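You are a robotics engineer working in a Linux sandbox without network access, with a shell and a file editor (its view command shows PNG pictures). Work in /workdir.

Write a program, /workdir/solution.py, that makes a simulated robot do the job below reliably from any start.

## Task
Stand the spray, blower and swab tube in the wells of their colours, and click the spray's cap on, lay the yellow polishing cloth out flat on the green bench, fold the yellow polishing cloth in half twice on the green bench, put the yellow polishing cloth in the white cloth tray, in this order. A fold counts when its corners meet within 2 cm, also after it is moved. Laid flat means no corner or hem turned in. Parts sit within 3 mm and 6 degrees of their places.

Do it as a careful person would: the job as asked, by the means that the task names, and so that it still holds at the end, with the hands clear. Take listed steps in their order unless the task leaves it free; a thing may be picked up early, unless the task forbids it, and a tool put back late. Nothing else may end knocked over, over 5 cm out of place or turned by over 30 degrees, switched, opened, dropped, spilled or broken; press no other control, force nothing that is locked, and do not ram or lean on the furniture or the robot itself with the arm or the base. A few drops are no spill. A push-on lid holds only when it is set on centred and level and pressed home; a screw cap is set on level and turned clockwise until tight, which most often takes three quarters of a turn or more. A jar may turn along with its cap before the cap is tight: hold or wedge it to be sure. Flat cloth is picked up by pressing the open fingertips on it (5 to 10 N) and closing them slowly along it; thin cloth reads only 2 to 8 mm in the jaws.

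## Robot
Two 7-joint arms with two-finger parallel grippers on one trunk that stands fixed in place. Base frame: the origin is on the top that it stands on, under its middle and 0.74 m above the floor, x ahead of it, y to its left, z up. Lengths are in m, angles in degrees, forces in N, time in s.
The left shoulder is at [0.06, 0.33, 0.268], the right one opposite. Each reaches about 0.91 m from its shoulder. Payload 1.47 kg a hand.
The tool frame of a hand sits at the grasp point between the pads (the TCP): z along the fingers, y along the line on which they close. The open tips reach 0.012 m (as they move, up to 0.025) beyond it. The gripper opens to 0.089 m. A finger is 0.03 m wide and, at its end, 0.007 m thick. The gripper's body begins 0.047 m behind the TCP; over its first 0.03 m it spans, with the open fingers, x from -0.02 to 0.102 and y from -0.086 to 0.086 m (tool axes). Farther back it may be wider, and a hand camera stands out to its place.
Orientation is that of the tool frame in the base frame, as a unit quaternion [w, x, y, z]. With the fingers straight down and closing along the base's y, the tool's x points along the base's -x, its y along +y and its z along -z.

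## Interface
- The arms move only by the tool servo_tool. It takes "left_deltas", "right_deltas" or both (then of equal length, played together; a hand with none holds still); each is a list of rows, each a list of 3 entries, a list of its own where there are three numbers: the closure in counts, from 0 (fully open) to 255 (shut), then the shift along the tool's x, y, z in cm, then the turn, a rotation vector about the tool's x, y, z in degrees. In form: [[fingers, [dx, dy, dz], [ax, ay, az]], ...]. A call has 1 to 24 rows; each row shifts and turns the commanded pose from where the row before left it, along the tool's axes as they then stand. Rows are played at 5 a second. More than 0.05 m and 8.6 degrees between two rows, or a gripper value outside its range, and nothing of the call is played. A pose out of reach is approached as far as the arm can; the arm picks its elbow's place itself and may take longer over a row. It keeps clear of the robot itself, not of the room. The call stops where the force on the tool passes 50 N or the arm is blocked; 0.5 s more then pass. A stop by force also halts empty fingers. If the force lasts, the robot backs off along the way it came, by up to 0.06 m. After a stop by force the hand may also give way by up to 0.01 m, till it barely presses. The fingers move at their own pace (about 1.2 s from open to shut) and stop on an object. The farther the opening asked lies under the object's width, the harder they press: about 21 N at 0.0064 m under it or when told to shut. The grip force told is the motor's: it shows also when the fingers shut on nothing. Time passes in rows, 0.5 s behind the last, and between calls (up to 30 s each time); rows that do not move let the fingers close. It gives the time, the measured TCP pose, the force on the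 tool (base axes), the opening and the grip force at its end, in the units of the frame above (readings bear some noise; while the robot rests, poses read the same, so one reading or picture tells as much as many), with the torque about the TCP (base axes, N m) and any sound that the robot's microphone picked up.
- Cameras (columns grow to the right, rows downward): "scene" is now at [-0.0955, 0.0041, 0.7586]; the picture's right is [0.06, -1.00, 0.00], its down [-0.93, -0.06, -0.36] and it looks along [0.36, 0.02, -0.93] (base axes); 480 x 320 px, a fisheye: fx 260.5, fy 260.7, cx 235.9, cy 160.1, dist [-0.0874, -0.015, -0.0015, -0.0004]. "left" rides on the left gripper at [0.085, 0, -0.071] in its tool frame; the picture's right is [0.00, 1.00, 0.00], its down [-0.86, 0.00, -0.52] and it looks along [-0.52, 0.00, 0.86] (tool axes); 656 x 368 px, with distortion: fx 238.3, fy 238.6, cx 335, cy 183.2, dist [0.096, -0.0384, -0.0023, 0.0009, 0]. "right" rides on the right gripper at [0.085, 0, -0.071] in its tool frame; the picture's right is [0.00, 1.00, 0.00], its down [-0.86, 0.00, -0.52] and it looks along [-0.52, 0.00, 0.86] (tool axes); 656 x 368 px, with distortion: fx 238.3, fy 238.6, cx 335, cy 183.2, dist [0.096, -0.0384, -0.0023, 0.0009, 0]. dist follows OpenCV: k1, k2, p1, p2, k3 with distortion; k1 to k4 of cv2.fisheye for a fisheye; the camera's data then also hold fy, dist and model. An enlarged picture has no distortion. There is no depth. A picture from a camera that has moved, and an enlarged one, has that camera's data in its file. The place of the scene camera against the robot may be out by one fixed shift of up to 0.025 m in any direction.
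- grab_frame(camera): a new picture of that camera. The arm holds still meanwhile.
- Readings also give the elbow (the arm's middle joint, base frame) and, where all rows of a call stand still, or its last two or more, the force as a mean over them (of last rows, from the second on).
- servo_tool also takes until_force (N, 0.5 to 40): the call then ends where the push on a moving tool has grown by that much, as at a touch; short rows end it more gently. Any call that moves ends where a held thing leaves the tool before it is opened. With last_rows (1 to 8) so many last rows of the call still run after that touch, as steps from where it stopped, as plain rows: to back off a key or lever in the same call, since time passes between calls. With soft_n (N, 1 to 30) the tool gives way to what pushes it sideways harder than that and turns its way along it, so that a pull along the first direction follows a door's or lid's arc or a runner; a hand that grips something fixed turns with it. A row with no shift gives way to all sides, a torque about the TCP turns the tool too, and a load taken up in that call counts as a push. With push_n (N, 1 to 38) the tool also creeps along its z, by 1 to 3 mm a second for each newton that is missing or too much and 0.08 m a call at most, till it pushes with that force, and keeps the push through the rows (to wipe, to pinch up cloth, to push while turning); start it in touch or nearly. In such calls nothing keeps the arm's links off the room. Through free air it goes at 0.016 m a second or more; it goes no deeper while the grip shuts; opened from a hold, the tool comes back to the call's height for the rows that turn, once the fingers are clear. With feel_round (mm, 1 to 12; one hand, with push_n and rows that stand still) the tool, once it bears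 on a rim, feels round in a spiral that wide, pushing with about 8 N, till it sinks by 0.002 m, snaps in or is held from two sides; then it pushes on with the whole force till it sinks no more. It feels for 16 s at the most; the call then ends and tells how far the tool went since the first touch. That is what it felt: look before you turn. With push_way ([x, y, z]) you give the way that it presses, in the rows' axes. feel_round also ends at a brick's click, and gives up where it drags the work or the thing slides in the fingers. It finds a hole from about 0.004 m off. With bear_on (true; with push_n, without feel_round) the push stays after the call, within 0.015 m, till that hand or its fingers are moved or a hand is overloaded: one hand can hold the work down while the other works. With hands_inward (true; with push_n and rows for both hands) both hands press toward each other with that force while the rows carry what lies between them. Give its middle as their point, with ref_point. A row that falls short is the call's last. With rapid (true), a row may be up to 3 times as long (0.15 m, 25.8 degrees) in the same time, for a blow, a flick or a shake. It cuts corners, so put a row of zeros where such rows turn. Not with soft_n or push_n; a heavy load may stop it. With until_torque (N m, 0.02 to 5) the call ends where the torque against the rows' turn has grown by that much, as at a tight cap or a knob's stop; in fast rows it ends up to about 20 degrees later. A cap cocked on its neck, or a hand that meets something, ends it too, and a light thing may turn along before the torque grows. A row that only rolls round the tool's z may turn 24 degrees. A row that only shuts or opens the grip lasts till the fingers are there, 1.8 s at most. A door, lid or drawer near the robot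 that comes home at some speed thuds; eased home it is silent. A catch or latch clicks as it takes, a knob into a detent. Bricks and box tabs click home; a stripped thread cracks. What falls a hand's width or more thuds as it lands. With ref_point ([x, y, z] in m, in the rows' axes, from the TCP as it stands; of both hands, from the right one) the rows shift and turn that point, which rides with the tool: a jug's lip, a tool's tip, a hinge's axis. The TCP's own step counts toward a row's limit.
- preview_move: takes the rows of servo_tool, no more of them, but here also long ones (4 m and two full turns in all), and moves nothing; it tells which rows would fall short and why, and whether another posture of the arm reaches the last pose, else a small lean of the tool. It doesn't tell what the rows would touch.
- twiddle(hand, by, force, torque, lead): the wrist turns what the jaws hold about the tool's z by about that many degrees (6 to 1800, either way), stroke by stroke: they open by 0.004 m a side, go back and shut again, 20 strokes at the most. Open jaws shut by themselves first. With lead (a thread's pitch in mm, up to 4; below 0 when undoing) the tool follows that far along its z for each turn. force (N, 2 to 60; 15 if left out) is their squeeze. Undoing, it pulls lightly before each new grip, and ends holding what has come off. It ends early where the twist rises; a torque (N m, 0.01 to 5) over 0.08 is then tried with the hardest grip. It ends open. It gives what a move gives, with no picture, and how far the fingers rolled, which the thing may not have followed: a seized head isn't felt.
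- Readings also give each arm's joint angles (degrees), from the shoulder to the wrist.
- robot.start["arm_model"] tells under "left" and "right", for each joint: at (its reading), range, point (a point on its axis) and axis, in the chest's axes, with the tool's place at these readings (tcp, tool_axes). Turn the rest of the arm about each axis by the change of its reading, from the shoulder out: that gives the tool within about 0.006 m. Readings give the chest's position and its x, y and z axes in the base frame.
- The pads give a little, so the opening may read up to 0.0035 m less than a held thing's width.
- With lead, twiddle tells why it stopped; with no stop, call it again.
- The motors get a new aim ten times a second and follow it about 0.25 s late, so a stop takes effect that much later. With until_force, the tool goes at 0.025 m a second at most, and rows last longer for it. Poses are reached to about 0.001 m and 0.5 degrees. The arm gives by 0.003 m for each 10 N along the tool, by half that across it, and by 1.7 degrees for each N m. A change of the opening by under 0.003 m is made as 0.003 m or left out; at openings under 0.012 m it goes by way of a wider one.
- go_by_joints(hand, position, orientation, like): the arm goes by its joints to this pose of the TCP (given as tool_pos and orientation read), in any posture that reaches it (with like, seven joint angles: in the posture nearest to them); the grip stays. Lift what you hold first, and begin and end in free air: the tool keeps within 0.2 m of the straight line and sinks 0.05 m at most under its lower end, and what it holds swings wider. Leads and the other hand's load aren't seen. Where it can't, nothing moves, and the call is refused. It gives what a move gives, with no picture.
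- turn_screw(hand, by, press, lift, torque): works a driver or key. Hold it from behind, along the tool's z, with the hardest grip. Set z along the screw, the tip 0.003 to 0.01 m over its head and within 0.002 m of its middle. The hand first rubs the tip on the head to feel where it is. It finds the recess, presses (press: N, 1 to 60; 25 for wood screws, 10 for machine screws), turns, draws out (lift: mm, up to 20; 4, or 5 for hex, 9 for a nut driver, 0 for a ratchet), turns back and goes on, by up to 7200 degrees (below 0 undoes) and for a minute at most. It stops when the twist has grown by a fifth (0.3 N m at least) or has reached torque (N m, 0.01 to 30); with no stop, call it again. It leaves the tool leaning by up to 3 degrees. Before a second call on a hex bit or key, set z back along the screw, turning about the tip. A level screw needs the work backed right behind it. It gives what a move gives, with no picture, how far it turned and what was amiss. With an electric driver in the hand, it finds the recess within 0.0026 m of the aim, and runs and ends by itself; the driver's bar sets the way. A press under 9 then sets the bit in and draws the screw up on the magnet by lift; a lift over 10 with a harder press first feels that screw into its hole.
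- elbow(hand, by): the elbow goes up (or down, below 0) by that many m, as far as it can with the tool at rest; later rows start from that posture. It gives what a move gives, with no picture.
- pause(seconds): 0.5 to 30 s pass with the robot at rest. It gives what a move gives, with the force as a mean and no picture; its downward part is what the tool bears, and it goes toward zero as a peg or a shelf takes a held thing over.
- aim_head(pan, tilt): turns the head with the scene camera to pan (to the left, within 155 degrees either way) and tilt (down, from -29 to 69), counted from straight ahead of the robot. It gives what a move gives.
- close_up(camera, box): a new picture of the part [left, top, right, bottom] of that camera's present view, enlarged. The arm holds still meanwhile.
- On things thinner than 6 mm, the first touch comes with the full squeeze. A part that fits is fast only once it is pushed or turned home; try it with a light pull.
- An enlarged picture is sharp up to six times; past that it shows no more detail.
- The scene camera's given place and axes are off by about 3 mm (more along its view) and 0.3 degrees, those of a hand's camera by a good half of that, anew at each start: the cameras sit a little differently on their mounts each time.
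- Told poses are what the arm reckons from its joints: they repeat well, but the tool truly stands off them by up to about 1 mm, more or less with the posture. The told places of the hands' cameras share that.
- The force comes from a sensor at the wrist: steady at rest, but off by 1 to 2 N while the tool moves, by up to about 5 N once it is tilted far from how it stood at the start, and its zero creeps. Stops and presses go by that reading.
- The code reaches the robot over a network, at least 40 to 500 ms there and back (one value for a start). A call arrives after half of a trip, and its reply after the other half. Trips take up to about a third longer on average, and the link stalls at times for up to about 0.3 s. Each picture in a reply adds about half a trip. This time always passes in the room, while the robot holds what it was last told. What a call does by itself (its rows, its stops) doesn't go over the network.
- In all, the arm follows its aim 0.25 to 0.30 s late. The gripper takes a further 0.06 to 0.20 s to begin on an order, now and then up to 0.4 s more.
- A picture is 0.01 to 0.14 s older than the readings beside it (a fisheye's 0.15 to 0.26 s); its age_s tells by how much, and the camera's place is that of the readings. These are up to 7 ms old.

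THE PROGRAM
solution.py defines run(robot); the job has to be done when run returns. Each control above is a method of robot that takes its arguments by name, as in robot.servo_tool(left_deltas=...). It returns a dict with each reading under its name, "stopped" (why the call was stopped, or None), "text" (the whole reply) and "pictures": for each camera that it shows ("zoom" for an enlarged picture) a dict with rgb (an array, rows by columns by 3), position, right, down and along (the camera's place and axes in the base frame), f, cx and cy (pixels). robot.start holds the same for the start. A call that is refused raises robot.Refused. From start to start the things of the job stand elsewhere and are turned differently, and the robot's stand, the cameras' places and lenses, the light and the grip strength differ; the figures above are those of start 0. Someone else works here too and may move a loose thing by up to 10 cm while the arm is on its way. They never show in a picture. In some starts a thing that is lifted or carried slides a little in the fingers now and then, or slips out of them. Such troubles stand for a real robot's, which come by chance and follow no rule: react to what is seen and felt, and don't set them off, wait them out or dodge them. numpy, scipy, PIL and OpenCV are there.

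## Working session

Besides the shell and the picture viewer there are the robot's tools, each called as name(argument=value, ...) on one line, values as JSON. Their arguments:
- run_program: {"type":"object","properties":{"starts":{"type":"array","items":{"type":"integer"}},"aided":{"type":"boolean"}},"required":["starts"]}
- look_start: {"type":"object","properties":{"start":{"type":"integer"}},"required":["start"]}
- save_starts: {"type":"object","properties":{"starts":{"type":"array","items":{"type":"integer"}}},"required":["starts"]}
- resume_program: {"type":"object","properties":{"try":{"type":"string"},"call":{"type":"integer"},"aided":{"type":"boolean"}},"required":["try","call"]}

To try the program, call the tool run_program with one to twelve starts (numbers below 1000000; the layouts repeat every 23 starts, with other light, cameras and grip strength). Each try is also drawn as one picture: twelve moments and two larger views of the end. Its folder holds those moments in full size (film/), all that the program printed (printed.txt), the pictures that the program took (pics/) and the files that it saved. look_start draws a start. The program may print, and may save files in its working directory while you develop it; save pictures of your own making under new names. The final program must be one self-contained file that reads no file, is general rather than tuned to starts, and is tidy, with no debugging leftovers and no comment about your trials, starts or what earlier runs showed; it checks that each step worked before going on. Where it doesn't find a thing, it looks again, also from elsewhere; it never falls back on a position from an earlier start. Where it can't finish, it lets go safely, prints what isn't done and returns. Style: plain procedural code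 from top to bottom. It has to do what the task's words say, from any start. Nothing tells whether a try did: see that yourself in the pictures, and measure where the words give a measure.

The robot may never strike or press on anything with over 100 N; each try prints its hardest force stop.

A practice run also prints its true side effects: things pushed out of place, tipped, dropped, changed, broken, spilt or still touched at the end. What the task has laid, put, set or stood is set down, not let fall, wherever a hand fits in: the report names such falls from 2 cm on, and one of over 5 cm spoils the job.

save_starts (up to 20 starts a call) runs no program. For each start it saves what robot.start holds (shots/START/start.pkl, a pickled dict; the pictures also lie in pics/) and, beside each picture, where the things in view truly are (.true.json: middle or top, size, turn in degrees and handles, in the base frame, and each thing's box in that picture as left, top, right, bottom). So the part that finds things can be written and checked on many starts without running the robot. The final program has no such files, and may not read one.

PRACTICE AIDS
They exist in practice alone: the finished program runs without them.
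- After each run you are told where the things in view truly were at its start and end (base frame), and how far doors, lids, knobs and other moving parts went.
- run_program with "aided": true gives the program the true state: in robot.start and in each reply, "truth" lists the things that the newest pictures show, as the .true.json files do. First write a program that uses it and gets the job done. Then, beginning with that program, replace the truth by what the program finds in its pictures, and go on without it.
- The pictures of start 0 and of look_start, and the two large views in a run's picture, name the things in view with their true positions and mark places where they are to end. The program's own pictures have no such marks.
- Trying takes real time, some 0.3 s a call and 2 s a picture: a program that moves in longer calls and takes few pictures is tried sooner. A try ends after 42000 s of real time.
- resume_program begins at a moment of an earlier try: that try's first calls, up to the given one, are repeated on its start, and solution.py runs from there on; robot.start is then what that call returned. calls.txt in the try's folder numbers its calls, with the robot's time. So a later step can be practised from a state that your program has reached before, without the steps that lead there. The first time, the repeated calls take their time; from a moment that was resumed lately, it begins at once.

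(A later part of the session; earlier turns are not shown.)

```bash
cd /workdir; cat src/e_cloth.py; cat /tmp/c.py; cat dev/devlib.py dev/off.py dev/build.sh
```

```text
# ---------------------------------------------------------------- seeing the cloth

CLOTH = (0.29, 0.37)   # its short and its long side
CELL = 0.002           # the spacing of the points of its outline


def free_area():
    """The limits (near, far, right, left) of the bench's clear part, beside the tray and the rack."""
    top = cv2.morphologyEx(np.uint8(state["bench"]), cv2.MORPH_OPEN, np.ones((7, 7)))
    grid = bench_grid(0.005)
    beside = max(tray_parts(*state["tray"])[0][1][:, 1].max(), *(well[1] + 0.035 for well in state["wells"].values()))
    return 0.13, grid[top.sum(1) > 20, 0, 0].max(), beside, grid[0, top.sum(0) > 20, 1].max()


def cloth_outline(picture, z=0.003):
    """Evenly spaced points around the cloth, counterclockwise, or None."""
    grid = bench_grid(CELL)
    _, far, _, left = free_area()
    yellow = sample(picture["colour"]["yellow"], project(picture, grid + z * UP)) > 0.6
    yellow &= (grid[..., 0] < far + 0.01) & (grid[..., 1] < left + 0.01) & (grid[..., 1] > state["tray"][1] - 0.2)
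    borders, _ = cv2.findContours(cv2.morphologyEx(np.uint8(yellow), cv2.MORPH_OPEN, np.ones((3, 3))),
                                  cv2.RETR_EXTERNAL, cv2.CHAIN_APPROX_NONE)
    border = max(borders, key=cv2.contourArea, default=None)
    if border is None or cv2.contourArea(border) * CELL**2 < 0.006:
        return None
    points = ndimage.gaussian_filter1d(grid[border[:, 0, 1], border[:, 0, 0]], 1, axis=0, mode="wrap")
    points = points if area_of(points) > 0 else points[::-1]
    way = np.cumsum(norm(points - np.roll(points, 1, 0)))
    return np.transpose([np.interp(np.arange(0, way[-1], CELL), way, values, period=way[-1]) for values in points.T])


def area_of(points):
    return np.cross(points, np.roll(points, -1, 0))[:, 2].sum() / 2


def look_at_cloth():
    """The cloth's outline as seen from above."""
    for hand, point, yaw, tilt in (("left", (0.48, 0.16, 0.42), 0, 5), ("right", (0.40, -0.12, 0.40), 60, 15),
                                   ("left", (0.42, 0.10, 0.30), -30, -15)):
        points = cloth_outline(look_from(hand, (vec(*point), downward(yaw, tilt))))
        if points is not None:
            return points
    raise Trouble("the cloth was not found")


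def line_through(points):
    """The middle and the direction of a run of points, and how far they stray from that line."""
    middle = points.mean(0)
    way = np.linalg.svd(points - middle, full_matrices=False)[2][0]
    return middle, way * np.sign(way @ (points[-1] - points[0])), np.std((points - middle) @ cross(UP, way))


def find_tips(points):
    """The jutting spots of an outline, each with the ways of its two edges and how much it is like a true corner."""
    ahead, behind = np.roll(points, -8, 0) - points, points - np.roll(points, 8, 0)
    bend = np.degrees(np.arctan2(np.cross(behind, ahead)[:, 2], (behind * ahead).sum(1)))
    tips = []
    for index in np.flatnonzero((bend > 35) & (bend == ndimage.maximum_filter1d(bend, 19, mode="wrap"))):
        (_, onward, stray_a), (_, back, stray_b) = (
            line_through(points.take(index + way * np.arange(3, 19), 0, mode="wrap")) for way in (1, -1))
        angle = angle_about(UP, onward, back) % 360
        worth = (ramp(-abs(angle - 88), -50, -12) * (0.4 + 0.6 * ramp(bend[index], 45, 75))
                 * (0.5 + 0.5 * ramp(-max(stray_a, stray_b), -0.002, -0.0006)))
        tips.append(dict(index=index, point=points[index], onward=onward, back=back, angle=angle, worth=worth))
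    return tips


def fit_rectangle(points):
    """The corners of the four-sided figure whose sides follow the outline best, counterclockwise."""
    corners = np.c_[cv2.boxPoints(cv2.minAreaRect(np.float32(points[:, :2]))), np.zeros(4)]
    corners = corners if area_of(corners) > 0 else corners[::-1]
    sides = []
    for a, b in zip(corners, np.roll(corners, -1, 0)):
        along, inward = (points - a) @ (b - a) / norm(b - a) ** 2, (points - a) @ cross(UP, unit(b - a))
        run = points[(np.abs(along - 0.5) < 0.42) & (inward < 0.045)]
        if len(run) < 10:
            return corners
        sides.append(line_through(run[np.argsort(run @ (b - a))]))
    return np.array([a + u * cross(b - a, v)[2] / cross(u, v)[2]
                     for (a, u, _), (b, v, _) in zip(sides[-1:] + sides, sides)])


def shape_of(points):
    """The corners of the outline's rectangle, its sides' lengths, and how far the outline strays from it."""
    corners = fit_rectangle(points)
    polygon = np.float32(corners[:, :2])
    stray = max(abs(cv2.pointPolygonTest(polygon, point[:2].tolist(), True)) for point in points)
    missing = max(norm(points - corner).min() for corner in corners)
    return corners, norm(np.roll(corners, -1, 0) - corners), max(stray, missing)


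def is_flat(points):
    _, sides, stray = shape_of(points)
    log('flat?', sides, stray, area_of(points) / np.prod(CLOTH))
    return stray < 0.014 and np.all(np.sort(sides) > np.repeat(CLOTH, 2) - 0.018)


# ---------------------------------------------------------------- holding the cloth

PINCH = 0.04           # the opening with which flat cloth is pinched


def leaning(hand, tips, yaw):
    """The pose with the fingertips at a point, the fingers as nearly straight down as the arm's reach allows."""
    out = at_height(tips - shoulder(hand), 0)
    reach = np.clip(norm(out), 0.235 + 0.42 * tips[2], 0.07 + np.sqrt(0.615**2 - tips[2] ** 2))
    lean = np.degrees(np.arcsin(np.clip((reach - norm(out)) / 0.247, -0.9, 0.9)))
    axes = turn(cross(UP, unit(out)), lean) @ downward(yaw)
    return tips - FINGER_REACH * axes[:, 2], axes


def arm_spheres(hand, pose):
    _, elbow, wrist = posture(hand, pose)
    links = np.vstack([np.linspace(shoulder(hand), elbow, 4), np.linspace(elbow, wrist, 6)])
    return np.vstack([hand_spheres(pose, PINCH), np.c_[links, np.full(len(links), 0.055)]])


def is_clear(waypoints):
    """Whether the hands can go through waypoints in easy postures, clear of each other and of the bench's things."""
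    posts = bench_posts()
    if any(clearance(hand, [point[hand] for point in waypoints], PINCH, posts) < 0.004 for hand in waypoints[0]):
        return False
    for point in waypoints if len(waypoints[0]) == 2 else []:
        a, b = (arm_spheres(hand, point[hand]) for hand in HANDS)
        if (norm(a[:, None, :3] - b[:, :3]) - a[:, None, 3] - b[:, 3]).min() < 0.012:
            return False
    return True


def poses_at(grips, middle, yaw, half=0.0):
    """The poses of hands that hold the cloth on a line with this yaw; grips tells each hand's own turn from it."""
    return {hand: leaning(hand, middle + SIDE[hand] * half * heading(yaw), yaw + own) for hand, own in grips.items()}


def through(grips, stations):
    """Waypoints through stations (middle, yaw, half), close enough together to follow their curve."""
    waypoints = []
    for a, b in zip(stations, stations[1:]):
        swept = wrap(b[1] - a[1])
        count = 1 + int(max(norm(b[0] - a[0]) / 0.07, abs(swept) / 15))
        waypoints += [poses_at(grips, a[0] + share * (b[0] - a[0]), a[1] + share * swept, a[2] + share * (b[2] - a[2]))
                      for share in np.arange(count) / count]
    return waypoints + [poses_at(grips, *stations[-1])]


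def laying(end, way, drop, run_up):
    """The points through which hanging cloth is drawn along way, so that it comes to lie behind end.

    Its lower edge is first swept flat over the bench, lest it roll under."""
    return [end - (drop + run_up + 0.01) * way + (drop + 0.02) * UP,
            end - (drop - 0.02 + 0.15 * run_up) * way + (drop - 0.02) * UP,
            end - 0.045 * way + 0.035 * UP, end + 0.008 * UP]


def pinch(poses, width=PINCH):
    """Presses the open fingertips on the cloth and shuts them. Returns whether each hand has cloth."""
    for hand in poses:
        state["opening"][hand] = width
    move({hand: shifted(pose, 0.045 * UP) for hand, pose in poses.items()}, step=0.03)
    glide({hand: shifted(pose, 0.012 * UP) for hand, pose in poses.items()}, poses, step=0.008)
    for hand in poses:
        set_opening([hand], 0, push_n=8)
    log('pinched', [reading(hand, "width") for hand in poses])
    return has_cloth(poses)


def has_cloth(hands):
    return all(reading(hand, "width") > 0.0009 for hand in hands)


def let_go(hands, way):
    """Opens the fingers a little and draws them up off the cloth."""
    for hand in hands:
        state["opening"][hand] = min(reading(hand, "width") + 0.018, PINCH)
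    play({hand: [pose_of(hand)] for hand in hands})
    glide({hand: shifted(pose_of(hand), 0.01 * way + 0.035 * UP) for hand in hands}, step=0.01)
    glide({hand: leaning(hand, at_height(pose_of(hand)[0], TRAVEL_Z - 0.02), yaw_of(pose_of(hand)[1][:, 0]))
           for hand in hands})


def hover_over(poses):
    """Brings the hands to travel height over these poses."""
    above = {hand: leaning(hand, at_height(pose[0], TRAVEL_Z - 0.02), yaw_of(pose[1][:, 0])) for hand, pose in poses.items()}
    for hand, pose in above.items():
        send_alone(hand, pose) if hand == next(iter(above)) else swing(hand, pose)


def draw(waypoints, step=0.025):
    """Carries the cloth through waypoints. Returns whether the hands got through and still have it."""
    return not glide(*waypoints, step=step) and has_cloth(waypoints[0])


def set_down(hands):
    """Lowers whatever the hands still hold to the bench, and lets go."""
    if any(has_cloth([hand]) for hand in hands):
        near, far, right, left = free_area()
        for hand in hands:
            tips = np.clip(pose_of(hand)[0], (near + 0.17, right + 0.04, 0.02), (far - 0.06, left - 0.08, 0.02))
            glide({hand: leaning(hand, tips, yaw_of(pose_of(hand)[1][:, 0]))}, step=0.03)
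    let_go(hands, np.zeros(3))


# ---------------------------------------------------------------- spreading the cloth

def corner_pinch(tip, toward):
    """Where to pinch a tip, and the way along the hem that leads more nearly toward a point."""
    hem, other = sorted((tip["onward"], tip["back"]), key=lambda way: -way @ (toward - tip["point"]))
    inward = cross(UP, hem) * (1 if hem is tip["onward"] else -1)
    return tip["point"] + 0.015 * hem + 0.009 * inward, hem


def rank_pairs(points, released):
    """Pairs of tips, with first those most likely to be two ends of one hem."""
    ranked = []
    for a, b in itertools.permutations(find_tips(points), 2):
        chord = b["point"] - a["point"]
        run = points.take(range(a["index"], b["index"] + len(points) * (b["index"] < a["index"])), 0, mode="wrap")
        if norm(chord) > 0.13 and 2 * len(run) <= len(points) + 1:
            straight = ramp(-np.abs((run - a["point"]) @ cross(UP, unit(chord))).max(), -0.06, -0.015)
            side = max(ramp(-abs(norm(chord) - length + 0.008), -0.05, -0.015) for length in CLOTH)
            again = sum(any(norm(tip["point"] - spot) < 0.05 for spot in released) for tip in (a, b))
            ranked.append((a["worth"] + b["worth"] + side * (0.4 + 0.6 * straight) + min(norm(chord), 0.3)
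                           + 0.25 * side * (norm(chord) > np.mean(CLOTH) - 0.01) - (0, 0.2, 0.9)[again], a, b))
    ranked.sort(key=lambda pair: -pair[0])
    log('pairs', [(round(w, 2), a['point'][:2].round(2).tolist(), b['point'][:2].round(2).tolist()) for w, a, b in ranked[:3]])
    return [pair[1:] for pair in ranked]


def spreading(grips, half, away):
    """The waypoints that lay down cloth held by two stretched hands, away from the robot or toward it, or None."""
    near, far, right, left = free_area()
    drop = np.interp(2 * half, (0.27, 0.32, 0.36, 0.42), (CLOTH[1] - 0.01, CLOTH[0] - 0.01, CLOTH[0] - 0.01, 0.23))
    y = min(right + max(half, 0.13) + 0.05, (right + left) / 2)
    end = vec(far - 0.04 if away else far - 0.03 - drop, y, 0)
    for run_up in (0.09, 0.06, 0.03, 0.0, -0.03):
        way = laying(end, heading(0 if away else 180), drop, run_up)
        waypoints = through(grips, [(point, 90, half) for point in way])
        if way[0][0] > near + 0.02 and is_clear(waypoints):
            return waypoints
    return None


def plan_spread(a, b):
    """How two hands can pinch the tips a and b (counterclockwise), hang the cloth up and lay it down, or None.

    The cloth is laid down with the outer fingers leading, so that its hem is not left turned in."""
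    (first, hem_a), (second, hem_b) = corner_pinch(a, b["point"]), corner_pinch(b, a["point"])
    options = [(True, {"right": (first, hem_a), "left": (second, -hem_b)}),
               (False, {"left": (first, -hem_a), "right": (second, hem_b)})]
    near, far, right, left = free_area()
    for away, spots in sorted(options, key=lambda option: option[1]["right"][0][1] - option[1]["left"][0][1]):
        line = spots["left"][0] - spots["right"][0]
        middle, yaw, half = spots["right"][0] + line / 2, yaw_of(line), norm(line) / 2
        for turns in ((0, 0), (180, 0), (0, 180), (180, 180)):
            grips = dict(zip(HANDS, turns))
            poses = {hand: (spot + (FINGER_REACH + 0.0015) * UP, downward(yaw_of(hem) + grips[hand]))
                     for hand, (spot, hem) in spots.items()}
            hung = vec(0.4, (right + left) / 2 - 0.04, 0.34), 90, half
            lift = through(grips, [(middle + 0.1 * UP, yaw, half), (middle + 0.24 * UP, yaw, half), hung])
            if is_clear([poses] + lift) and all(spreading(grips, max(half, side / 2 - 0.018), away) for side in CLOTH):
                return dict(poses=poses, grips=grips, lift=lift, hung=hung, away=away)
    return None


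def stretch(grips, middle, yaw, half):
    """Draws the hands apart till the cloth between them is taut. Returns half their distance then."""
    glide(*(poses_at(grips, middle, yaw, wider) for wider in np.arange(half, 0.24, 0.02)), step=0.01, until_force=2.5)
    tips = [pose_of(hand)[0] + FINGER_REACH * pose_of(hand)[1][:, 2] for hand in HANDS]
    return norm(tips[0] - tips[1]) / 2 - 0.004


def spread_once(plan):
    """Hangs the cloth from two hands and lays it down. Returns where the hands let it go."""
    grips = plan["grips"]
    hover_over(plan["poses"])
    if pinch(plan["poses"]) and draw(plan["lift"]):
        half = stretch(grips, *plan["hung"])
        log('stretched', 2 * half, [reading(hand, "width") for hand in HANDS])
        waypoints = spreading(grips, half, plan["away"]) or spreading(grips, half, not plan["away"])
        if waypoints and has_cloth(HANDS) and draw(waypoints):
            let_go(HANDS, heading(0 if plan["away"] else 180))
            return [at_height(pose[0], 0) for pose in waypoints[-1].values()]
    set_down(HANDS)
    return []


def spread_cloth():
    """Lays the cloth out flat. Returns its outline."""
    released = []
    for _ in range(12):
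        points = look_at_cloth()
        if is_flat(points):
            return points
        plan = next(filter(None, (plan_spread(*pair) for pair in rank_pairs(points, released))), None)
        if plan is None:
            raise Trouble("no way to take the cloth")
        released = spread_once(plan)
    raise Trouble("the cloth could not be laid out flat")
exec(open('/workdir/dev/off.py').read())
def log(*a): print('   ',*a)
ims=[]
for s in (1,2,6,7,9,12,16,17,18,19,21,22):
    o=pickle.load(open(f'runs/016_start{s}/out.pkl','rb')); fresh(o)
    p=dev_pic('left',o['cloth']); T=o['truth']; c=vec(*T['bench']['top']); tray=c+[0.22,-0.22,0]
    state['tray']=vec(tray[0],tray[1],0); state['wells']={k:tray+[-0.189,d,WELL_FLOOR] for k,d in (('green',.095),('red',.034),('blue',-.029))}
    state['things']={n:home_of(n) for n in WELL_OF}
    state['bench']=sample(p["colour"]["bench"], project(p, bench_grid(0.005))) > 0.5
    pts=cloth_outline(p); t=time.time(); print(s,c,np.round(free_area(),3))
    for k,pair in enumerate(rank_pairs(pts,[])):
        pl=plan_spread(*pair)
        if pl: print('    plan',k,pl['grips'],pl['away'],round(time.time()-t,1)); break
    else: print('    none',time.time()-t); pl=None
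    m=pts.mean(0); x,y=np.mgrid[m[0]+.15:m[0]-.15:-.001,m[1]+.15:m[1]-.15:-.001]
    im=np.ascontiguousarray(sample(np.float32(p['rgb']),project(p,np.stack([x,y,0*x+.003],-1))).astype(np.uint8)[...,::-1])
    U=lambda q:(int((m[1]+.15-q[1])*1000),int((m[0]+.15-q[0])*1000))
    for q in pts: im[U(q)[1],U(q)[0]]=255
    for t in find_tips(pts): cv2.putText(im,f"{t['worth']*9.9:.0f}"[:2],U(t['point']),0,.5,(0,0,255),1)
    if pl:
        for h,(q,R) in pl['poses'].items(): cv2.line(im,U(q-R[:,1]*.02),U(q+R[:,1]*.02),(255,0,0) if h=='left' else (255,0,255),2)
    ims.append(im[:300,:300])
cv2.imwrite('/tmp/m.png',np.vstack([np.hstack(ims[i:i+4]) for i in (0,4,8)]))


# ======== dev only
import builtins, pickle, time
np.set_printoptions(precision=4,suppress=True,linewidth=170)
_log=open('log.txt','w'); _t0=time.time(); _n=[0]; TRUTH={}
def log(*a):
    builtins.print(f"[{_n[0]} {state.get('readings',{}).get('clock',0):.0f}s {time.time()-_t0:.0f}r]",*a,file=_log,flush=True)
def note_truth(r):
    for t in r.get('truth') or []:
        if 'centre' in t: TRUTH[t['name']]=t
        elif t['name']=='green bench': TRUTH['bench']=t
_command=command
def command(name,**kw):
    r=_command(name,**kw); _n[0]+=1; note_truth(r)
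    if r.get('stopped'): log('STOP',name,r['stopped'][:110].replace('the force on the tool changed by as much as was asked','touch').split(';')[0])
    return r
def boot(robot):
    state.update(robot=robot,pose={},mount={},bench_colour={},things={},done=[],wells=None,tray=None,bench=False,heard="",doubts=[]); note_truth(robot.start)
    if 'left_tool_pos' not in robot.start: command('pause',seconds=0.5)
    else: take_readings(robot.start)
    state['opening']={h:(0 if reading(h,'width')<0.01 else min(OPEN,reading(h,'width'))) for h in HANDS}
def show(tag,h):
    log(tag,h,reading(h,'tool_pos'),'F',reading(h,'wrist_force'),'w',reading(h,'width'),reading(h,'finger_force'),'J',reading(h,'joint angles'))
def cloth_truth(): return TRUTH.get('yellow polishing cloth')
def cinfo(tag):
    c=cloth_truth()
    if not c: return None
    k=np.array(c['own_corners']); log(tag,'open',c['lies_open'],'top',c['top_z'],k.tolist(),'sides',norm(k-np.roll(k,-1,0)).round(3)); return k
NAMES={'spray':'cleaner spray','blower':'dust blower','swab tube':'swab tube','cap':'spray cap'}
def short(v):
    if isinstance(v,dict): return '{..}' if 'goal_yaw' not in v else short(tuple(v[k] for k in ('hand','yaw','tilt','goal_yaw')))+('' if v.get('home',1) else short(v['goal']))
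    if isinstance(v,np.ndarray): return str(v.round(4).tolist()) if v.size<=4 else '[]'
    if isinstance(v,(tuple,list)): return '('+','.join(short(x) for x in v[:5])+')'
    if isinstance(v,(float,np.floating)): return f'{v:.4g}'
    return str(v)
def trace(*names):
    for n in names:
        def wrapper(*a,_f=globals()[n],_n=n,**k):
            r=_f(*a,**k); log(_n,short(a),'->',short(r)); return r
        globals()[n]=wrapper
def true_place(name):
    t=TRUTH.get(NAMES[name]); return None if t is None else (t['centre'],t['tilt'])
# offline helpers: load the sources and saved pictures
import sys,glob,pickle,time,os; sys.path.insert(0,'/workdir/dev')
import vis
from vis import plane,hcat,vcat
for _f in sorted(glob.glob('/workdir/src/[a-y]_*.py')): exec(compile(open(_f).read(),_f,'exec'))
np.set_printoptions(precision=4,suppress=True,linewidth=200)
state.update(pose={},bench_colour={},mount={},opening={h:OPEN for h in HANDS})
def dev_pic(h,shot):
    state['pose'][h]=shot['pose']; return develop(h,shot)
def overlay(p,parts,col=(0,255,255),im=None):
    im=np.ascontiguousarray(p['rgb'][...,::-1]) if im is None else im
    for c,pts in parts: cv2.polylines(im,[np.int32(cv2.convexHull(np.float32(project(p,pts)))*16)],True,col,1,cv2.LINE_AA,4)
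    return im
def fresh(o):
    state.update(mount={},bench_colour={},things={},racked=[]); state.pop('wells',None)
    for h,k0,k in (('right','r1','rf'),('left','cloth','lf')):
        dev_pic(h,o[k0]); p=dev_pic(h,o[k]); pose=pose_of(h)
        s,v=fit(p,lambda v: fingertips(shifted(pose,-pose[1]@v)),np.zeros(3),[0.002]*3); state['mount'][h]['shift']+=v
NAMES={'spray':'cleaner spray','blower':'dust blower','swab tube':'swab tube','cap':'spray cap'}
def crop(im,p,pts,size=330):
    uv=project(p,pts); c=(uv.min(0)+uv.max(0))/2; h=np.ptp(uv,axis=0).max()/2+8
    M=np.array([[size/2/h,0,size/2-c[0]*size/2/h],[0,size/2/h,size/2-c[1]*size/2/h]])
    out=cv2.warpAffine(im,M,(size,size),flags=cv2.INTER_CUBIC); return out,M
def pic(p,parts):
    out,M=crop(np.ascontiguousarray(p['rgb'][...,::-1]),p,np.vstack([x[1] for x in parts]))
    for c,pts in parts:
        uv=project(p,pts)@M[:,:2].T+M[:,2]; cv2.polylines(out,[np.int32(cv2.convexHull(np.float32(uv))*16)],True,(0,255,255),1,cv2.LINE_AA,4)
    return out
cd /workdir; cat src/[a-y]_*.py dev/devlib.py "$@" > solution.py; python3 -m py_compile solution.py
```

```bash
cd /workdir; cat src/b_vision.py src/c_bench.py
```

```text
# ---------------------------------------------------------------- seeing

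def project(picture, points):
    """Pixel places of points in the base frame."""
    seen = (np.asarray(points) - picture["position"]) @ picture["axes"].T
    depth = np.maximum(seen[..., 2], 1e-3)
    x, y = seen[..., 0] / depth, seen[..., 1] / depth
    k1, k2, p1, p2, k3 = picture["dist"]
    r2 = np.minimum(x * x + y * y, 3)
    scale = 1 + r2 * (k1 + r2 * (k2 + r2 * k3))
    x, y = x * scale + 2 * p1 * x * y + p2 * (r2 + 2 * x * x), y * scale + 2 * p2 * x * y + p1 * (r2 + 2 * y * y)
    return np.stack([picture["cx"] + picture["f"] * x, picture["cy"] + picture["fy"] * y], -1)


def point_under(picture, pixel, z):
    """The point at height z that a pixel shows."""
    lens = vec([picture["f"], 0, picture["cx"]], [0, picture["fy"], picture["cy"]], [0, 0, 1])
    ray = np.append(cv2.undistortPoints(vec([pixel]), lens, vec(*picture["dist"])).ravel(), 1) @ picture["axes"]
    return picture["position"] + ray * (z - picture["position"][2]) / min(ray[2], -1e-3)


def ramp(values, low, high):
    return np.clip((values - low) / (high - low), 0, 1)


def develop(hand, shot):
    """Adds the corrected camera place and a map of each colour, judged against the bench's green.

    The camera's place is steadier than the tool's readings, so the hand's pose is taken from it."""
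    picture = {"fy": shot["f"], "dist": np.zeros(5), **shot, "blurred": {},
               "axes": np.array([shot["right"], shot["down"], shot["along"]])}
    position, axes = pose_of(hand)
    mount = state["mount"].setdefault(hand, dict(
        picture, position=(shot["position"] - position) @ axes, axes=picture["axes"] @ axes, shift=np.zeros(3)))
    axes = Rotation.from_matrix(picture["axes"].T @ mount["axes"]).as_matrix()
    state["pose"][hand] = shot["position"] - axes @ mount["position"], axes
    picture["position"] = shot["position"] + axes @ mount["shift"]
    picture["smooth"] = cv2.GaussianBlur(np.float32(shot["rgb"]), (0, 0), 0.8)
    r, g, b = cv2.split(picture["smooth"] + 4)
    warm, cold = np.log(r / g), np.log(b / g)
    greenish = (warm > -0.7) & (warm < -0.12) & (cold > -0.35) & (cold < 0.1) & (cold > warm)
    if greenish.mean() > 0.12 or hand not in state["bench_colour"]:
        state["bench_colour"][hand] = [np.median(channel[greenish]) for channel in (warm, cold, g)]
    bench_warm, bench_cold, bench_light = state["bench_colour"][hand]
    warm, cold, light = warm - bench_warm, cold - bench_cold, g / bench_light
    blue = cold - 0.5 * warm
    picture["light"] = light
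    picture["colour"] = {
        "red": ramp(warm + np.minimum(cold, 0), 0.4, 0.9),
        "green": ramp(np.minimum(-warm, -cold), 0.04, 0.24),
        "blue": ramp(blue, 0.08, 0.28),
        "navy": ramp(blue, 0.2, 0.5),
        "pale": ramp(blue, 0.15, 0.28) * ramp(-blue, -0.55, -0.42) * ramp(light, 0.7, 0.9),
        "yellow": ramp(np.minimum(-cold, 2 * warm), 0.1, 0.45),
        "white": ramp(warm, 0.04, 0.16) * ramp(-np.abs(blue), -0.3, -0.2) * ramp(light, 0.8, 1.1),
        "bench": ramp(-np.maximum(np.abs(warm), 2 * np.abs(cold)), -0.22, -0.14) * ramp(light, 0.3, 0.5),
        "dark": ramp(-light, -0.85, -0.4)}
    return picture


def photograph(hand):
    return develop(hand, command("grab_frame", camera=hand)["pictures"][hand])


def close_up(hand, points, margin=12):
    """An enlarged picture of these points, taken by a hand's camera."""
    position, axes = pose_of(hand)
    mount = state["mount"][hand]
    pixels = project(dict(mount, position=position + axes @ mount["position"], axes=mount["axes"] @ axes.T),
                     np.reshape(points, (-1, 3)))
    size = vec(*mount["rgb"].shape[1::-1])
    half = size / 2 * np.clip(((np.ptp(pixels, axis=0) + 2 * margin) / size).max(), 0.25, 1)
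    middle = np.clip((pixels.min(0) + pixels.max(0)) / 2, half, size - half)
    box = [int(edge) for edge in (*(middle - half), *(middle + half))]
    return develop(hand, command("close_up", camera=hand, box=box)["pictures"]["zoom"])


def sample(image, pixels):
    pixels = np.float32(pixels)
    return cv2.remap(image, pixels.reshape(-1, pixels.shape[-2], 2), None, cv2.INTER_LINEAR)


def in_view(picture, points):
    pixels = project(picture, points)
    return np.all((pixels > 2) & (pixels < vec(*picture["rgb"].shape[1::-1]) - 4), -1)


def bench_grid(cell):
    """The points of a map of the bench's top; rows run along x, columns along y."""
    x, y = np.mgrid[WALL_X:0.8:cell, -0.7:0.7:cell]
    return np.stack([x, y, 0 * x], -1)


def outline(picture, points, count=96):
    """Spots along the outline of a convex body in a picture, their outward normals, and its length."""
    hull = cv2.convexHull(np.float32(project(picture, points)))[:, 0]
    edges = np.roll(hull, -1, 0) - hull
    ends = np.cumsum(norm(edges) + 1e-6)
    marks = (np.arange(count) + 0.5) / count * ends[-1]
    index = np.searchsorted(ends, marks)
    ways = edges[index] / (norm(edges[index])[:, None] + 1e-6)
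    return hull[index] + edges[index] - ways * (ends[index] - marks)[:, None], ways[:, ::-1] * [1, -1], ends[-1]


def contrast(picture, parts, gap, crisp=False):
    """How much of the outlines of coloured parts (colour, points) lies on that colour's border: 0 to 1.

    With crisp, a spot counts most where it lies on the very middle of the picture's edge."""
    total = length = 0
    for colour, points in parts:
        if (colour, gap) not in picture["blurred"]:
            picture["blurred"][colour, gap] = cv2.GaussianBlur(picture["colour"][colour], (0, 0), gap / 2)
        spots, outward, size = outline(picture, points)
        inside, outside = sample(picture["blurred"][colour, gap], [spots - gap * outward, spots + gap * outward])
        worth = inside - outside
        if crisp:
            a, b, c, d = sample(picture["smooth"], [spots + k * outward for k in (-3.5, -0.8, 0.8, 3.5)])
            worth = np.maximum(worth, 0) * norm(b - c) / (norm(a - d) + 12)
        total, length = total + worth.mean() * size, length + size
    return total / length


def fit(picture, model, guess, reach):
    """Adjusts the parameters of model(parameters), starting about reach around a guess.

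    Returns the score and the parameters."""
    best, reach = np.array(guess, float), np.array(reach)
    pixels = reach[0] * picture["f"] / norm(model(best)[0][1].mean(0) - picture["position"])
    for gap, crisp in ((np.clip(round(pixels), 2, 16), False), (np.clip(round(pixels / 3), 2, 5), False), (3, True)):
        steps = reach * (0.7 if crisp else gap) / pixels
        best = best + steps * optimize.minimize(
            lambda v: -contrast(picture, model(best + v * steps), gap, crisp), np.zeros(len(best)),
            method="Nelder-Mead", options=dict(initial_simplex=np.eye(len(best) + 1, len(best), -1),
                                               xatol=0.06, fatol=1, maxfev=150)).x
    return contrast(picture, model(best), 2), best


def blobs(picture, colour, least=12):
    """The middles of the largest patches of a colour."""
    patches = cv2.morphologyEx(np.uint8(picture["colour"][colour] > 0.5), cv2.MORPH_OPEN, np.ones((3, 3)))
    _, _, stats, middles = cv2.connectedComponentsWithStats(patches)
    areas = stats[1:, cv2.CC_STAT_AREA]
    return [middles[1 + k] for k in np.argsort(-areas)[:6] if areas[k] >= least]


def blank(picture, parts):
    """A copy of a picture without the colours of these parts."""
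    colours = dict(picture["colour"])
    for colour, points in parts:
        cover = np.ones_like(colours[colour])
        cv2.fillConvexPoly(cover, cv2.convexHull(np.int32(np.clip(project(picture, points), -5000, 5000))), 0)
        for name in ("blue", "navy", "pale") if colour in ("blue", "navy") else (colour,):
            colours[name] = colours[name] * cv2.erode(cover, np.ones((5, 5)))
    return dict(picture, colour=colours, blurred={})


def fingertips(pose):
    corners = [itertools.product((-0.0138, 0.0162), (s * 0.0444, s * 0.0514), (-0.007, 0.0103)) for s in (-1, 1)]
    return [("dark", pose[0] + vec(*box) @ pose[1].T) for box in corners]


def calibrate_camera(hand):
    """Finds how a hand's camera truly sits, from where it sees the open fingertips."""
    photograph(hand)
    picture = close_up(hand, [points for _, points in fingertips(pose_of(hand))])
    pose = pose_of(hand)
    score, shift = fit(picture, lambda v: fingertips(shifted(pose, -pose[1] @ v)), np.zeros(3), [0.002] * 3)
    if score > 0.25 and norm(shift) < 0.008:
        state["mount"][hand]["shift"] += shift


# ---------------------------------------------------------------- the things on the bench

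# Each thing is round: its coloured bands and its bulk are lists of (height, radius). The middle of the pads
# takes it at "grip" (height, thickness) where it stands, else at "waist". A thing's place is a pair (foot, axis).
THINGS = {
    "spray": dict(colour="pale", radius=0.017, height=0.11, grip=(0.068, 0.0335), waist=(0.062, 0.0335), bands=[
        ("blue", [(0, 0.0168), (0.0145, 0.0168)]), ("blue", [(0.0563, 0.0173), (0.079, 0.0168), (0.086, 0.008)])],
        bulk=[(0.086, 0.017), (0.116, 0.0135)], mark=("navy", 0.064)),
    "blower": dict(colour="red", radius=0.023, height=0.125, grip=(0.081, 0.014), waist=(0.03, 0.046), bands=[
        ("red", [(0, 0.023), (0.0432, 0.023), (0.075, 0.007)]), ("dark", [(0.077, 0.0073), (0.124, 0.002)])],
        bulk=[(0.055, 0.023), (0.075, 0.016), (0.125, 0.007)], mark=("red", 0.01)),
    "swab tube": dict(colour="green", radius=0.0145, height=0.09, grip=(0.07, 0.029), waist=(0.055, 0.028), bands=[
        ("green", [(0, 0.0138), (0.0325, 0.0138)]), ("green", [(0.07, 0.0138), (0.08, 0.0145), (0.09, 0.0145)])],
        bulk=[(0.09, 0.015)], mark=("green", 0.026)),
    "cap": dict(colour="navy", radius=0.0135, height=0.03, grip=(0.024, 0.0266), waist=(0.024, 0.0266), bands=[
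        ("navy", [(0, 0.0133), (0.0285, 0.0133)])],
        bulk=[(0.03, 0.0135)], mark=("navy", 0.015))}
WELL_OF = {"spray": "blue", "blower": "red", "swab tube": "green"}
WELL_RADIUS = {"green": 0.0187, "red": 0.0278, "blue": 0.0217}
WELL_FLOOR, WELL_RIM = 0.005, 0.0335
TRAY_HALF, TRAY_FLOOR, TRAY_RIM = vec(0.12, 0.10, 0), 0.004, 0.025
CIRCLE = np.array([heading(angle)[:2] for angle in range(0, 360, 12)])


def round_parts(bands, foot, axis=UP):
    a = unit(cross(axis, [0.3, 0.5, 0.01]))
    ring = CIRCLE @ [a, cross(axis, a)]
    return [(colour, np.vstack([foot + height * axis + radius * ring for height, radius in profile]))
            for colour, profile in bands]


def thing_parts(name, foot, axis=UP):
    return round_parts(THINGS[name]["bands"], foot, axis)


def well_parts(colour, middle):
    radius = WELL_RADIUS[colour]
    return round_parts([(colour, [(WELL_FLOOR, radius), (WELL_RIM, radius)])], at_height(middle, 0))


def tray_parts(x, y, yaw):
    corners = vec(*itertools.product((-1, 1), (-1, 1), (0,))) * TRAY_HALF @ turn(UP, yaw).T + [x, y, 0]
    return [("white", np.vstack([corners + 0.002 * UP, corners + TRAY_RIM * UP]))]


def in_work_area(point):
    return WALL_X < point[0] < 0.75 and abs(point[1]) < 0.6


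def find_wells(picture):
    """The middles of the rack's wells by colour, or None: three rings in a close row."""
    rings = {colour: [] for colour in WELL_RADIUS}
    for colour, found in rings.items():
        for pixel in blobs(picture, colour):
            guess = point_under(picture, pixel, 0.02)
            if in_work_area(guess):
                found.append(fit(picture, lambda v: well_parts(colour, v), guess[:2], [0.008] * 2))
    for trio in sorted(itertools.product(*rings.values()), key=lambda trio: -sum(score for score, _ in trio)):
        gaps = sorted(norm(a[1] - b[1]) for a, b in itertools.combinations(trio, 2))
        if min(score for score, _ in trio) > 0.5 and gaps[1] < 0.075 and gaps[0] + gaps[1] - gaps[2] < 0.003:
            return {colour: at_height(middle, WELL_FLOOR) for colour, (_, middle) in zip(rings, trio)}
    return None


def find_tray(picture):
    """The tray's (x, y, yaw), or None."""
    fits = [fit(picture, lambda v: tray_parts(*v), [*guess[:2], yaw], [0.02, 0.02, 8])
            for guess in (point_under(picture, pixel, 0.015) for pixel in blobs(picture, "white", 3000))
            if in_work_area(guess) for yaw in (0, 45, 90, 135)]
    score, place = max(fits, key=lambda found: found[0], default=(0, None))
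    return place if score > 0.55 and in_view(picture, tray_parts(*place)[0][1]).all() else None


def without_others(picture, name):
    """A picture without the wells and the other things whose colour could be taken for this one's."""
    parts = [part for colour, middle in state["wells"].items() for part in well_parts(colour, middle)]
    if name == "cap" and "spray" in state["things"]:
        parts += thing_parts("spray", *state["things"]["spray"])
    return blank(picture, parts)


def floor_at(point):
    """The height of what a loose thing rests on there."""
    x, y, yaw = state["tray"]
    if any(norm((point - middle)[:2]) < 0.03 for middle in state["wells"].values()):
        return WELL_FLOOR
    inside = np.all(np.abs((point - [x, y, 0]) @ turn(UP, yaw))[:2] < TRAY_HALF[:2])
    return TRAY_FLOOR if inside else 0.0


def fit_standing(picture, name, guess, reach=0.008):
    z = floor_at(guess)
    score, found = fit(picture, lambda v: thing_parts(name, at_height(v, z)), guess[:2], [reach] * 2)
    return score, (at_height(found, z), UP)


def fit_lying(picture, name, middle, yaw, reach=0.008):
    thing = THINGS[name]

    def place(v):
        centre = at_height(v, floor_at(middle) + thing["radius"])
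        return centre - heading(v[2]) * thing["height"] / 2, heading(v[2])
    score, found = fit(picture, lambda v: thing_parts(name, *place(v)), [*middle[:2], yaw], [reach, reach, 15])
    (foot, axis), (colour, height) = place(found), thing["mark"]
    mark = foot + height * axis + thing["radius"] * unit(cross(cross(axis, picture["position"] - foot), axis))
    return score * (0.7 + 0.3 * sample(picture["colour"][colour], project(picture, [[mark]]))[0, 0]), (foot, axis)


def find_thing(picture, name):
    """The score and the place of a loose thing's best match in a picture, standing or lying."""
    thing, picture = THINGS[name], without_others(picture, name)
    spots = [(pixel, (profile[0][0] + profile[-1][0]) / 2)
             for pixel in blobs(picture, thing["colour"]) for _, profile in thing["bands"]]
    guesses = [point_under(picture, pixel, height) for pixel, height in spots]
    fits = [fit_standing(picture, name, guess) for guess in guesses if in_work_area(guess)]
    best = max(fits, key=lambda found: found[0], default=(0, None))
    if best[0] < 0.6:
        guesses = [(point_under(picture, pixel, thing["radius"]) + heading(yaw) * (thing["height"] / 2 - height), yaw)
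                   for pixel, height in spots for yaw in range(0, 360, 20)]
        guesses = [(middle, yaw) for middle, yaw in guesses if in_work_area(middle)]
        guesses.sort(key=lambda guess: -contrast(picture, thing_parts(
            name, guess[0] - heading(guess[1]) * thing["height"] / 2, heading(guess[1])), 4))
        fits = [fit_lying(picture, name, *guess) for guess in guesses[:4]]
        foot, axis = max(fits, key=lambda found: found[0], default=(0, (np.zeros(3), UP)))[1]
        fits += [fit_lying(picture, name, foot + share * thing["height"] * axis, yaw_of(-axis)) for share in (0.3, 0.5)]
        best = max([best] + [(score - 0.08, place) for score, place in fits], key=lambda found: found[0])
    return best


def spot_things(picture):
    """Notes the place of each loose thing that a picture shows, and returns their names."""
    seen = []
    for name in THINGS:
        if name not in state["done"]:
            score, place = find_thing(picture, name)
            if score > 0.3:
                state["things"][name] = place
                seen.append(name)
    return seen


def lookouts():
    return [("right", (vec(0.40, -0.27, 0.33), downward(90, 20))), ("right", (vec(0.38, -0.20, 0.26), downward(0, -10))),
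            ("right", (vec(0.52, -0.36, 0.28), downward(-5, 5))), ("right", (vec(0.29, -0.14, 0.26), downward(50, -12))),
            ("right", (vec(0.30, -0.52, 0.26), downward(-50, -15))), ("right", (vec(0.45, -0.02, 0.33), downward(20, 15))),
            ("left", (vec(0.42, 0.20, 0.36), downward(0, 15))), ("left", (vec(0.29, 0.14, 0.26), downward(-50, -12)))]


def parking(hand):
    return vec(0.36, 0.52 * SIDE[hand], 0.27), downward(30 * SIDE[hand], -5)


def rise(hand):
    """Takes a hand up to travel height."""
    pose = pose_of(hand)
    if pose[0][2] < TRAVEL_Z - 0.01:
        if abs(reading(hand, "joint angles")[2]) > 10:
            command("elbow", hand=hand, by=0.1)
        glide(*({hand: step} for step in approach(hand, pose)[2::-1]))


def send_alone(hand, pose):
    """Takes an empty hand to a pose in free air, with the other hand out of its way."""
    other = HANDS[hand == "left"]
    if pose_of(other)[0][1] * SIDE[other] < 0.4:
        rise(other)
        swing(other, parking(other))
    rise(hand)
    swing(hand, pose)


def look_from(hand, pose):
    """Takes a picture from a pose, and notes where it shows the bench's top."""
    state["opening"][hand] = OPEN
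    send_alone(hand, pose)
    if reading(hand, "width") < OPEN - 0.003:
        set_opening([hand], OPEN)
    if hand not in state["mount"]:
        calibrate_camera(hand)
    picture = photograph(hand)
    state["bench"] = state["bench"] | (sample(picture["colour"]["bench"], project(picture, bench_grid(0.005))) > 0.5)
    return picture


def survey_bench():
    """Looks from one place after another until the rack, the tray and the loose things are found."""
    pictures = []
    for lookout in lookouts():
        pictures.append(look_from(*lookout))
        state["wells"] = state["wells"] or find_wells(pictures[-1])
        if state["tray"] is None:
            state["tray"] = find_tray(pictures[-1])
        while pictures and state["wells"] and state["tray"] is not None:
            spot_things(pictures.pop(0))
        if len(state["things"]) == len(THINGS):
            break
    if pictures:
        raise Trouble("the rack or the tray was not found")
    bearing = yaw_of(state["wells"]["red"] - shoulder("right"))
    over = at_height(state["wells"]["red"], TRAVEL_Z) + 0.1 * heading(bearing), downward(bearing, -15)
    picture = look_from("right", unfolded("right", over))
    rings = [points for colour, middle in state["wells"].items() for _, points in well_parts(colour, middle)]
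    state["wells"] = find_wells(close_up("right", rings, 20)) or find_wells(picture) or state["wells"]


def search_for(name):
    for lookout in lookouts():
        if name in spot_things(look_from(*lookout)):
            return
    raise Trouble(f"the {name} was not found")


def bench_posts(but=None):
    """Upright cylinders (x, y, radius, top) that cover what stands on the bench."""
    posts = robot_posts() + [(*middle[:2], WELL_RADIUS[colour], WELL_RIM) for colour, middle in state["wells"].items()]
    x, y, yaw = state["tray"]
    rim = [TRAY_HALF * [a, b, 0] for a in np.linspace(-1, 1, 21) for b in np.linspace(-1, 1, 17)
           if 1 in (abs(a), abs(b))]
    posts += [(*(turn(UP, yaw) @ point + [x, y, 0])[:2], 0.003, TRAY_RIM) for point in rim]
    for name, (foot, axis) in state["things"].items():
        thing = THINGS[name]
        if name != but and axis[2] > 0.5:
            posts += [(*foot[:2], radius, foot[2] + top) for top, radius in thing["bulk"]]
        elif name != but:
            posts += [(*(foot + share * thing["height"] * axis)[:2], thing["radius"], foot[2] + thing["radius"])
                      for share in (0.1, 0.3, 0.5, 0.7, 0.9)]
    return np.array(posts)
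```

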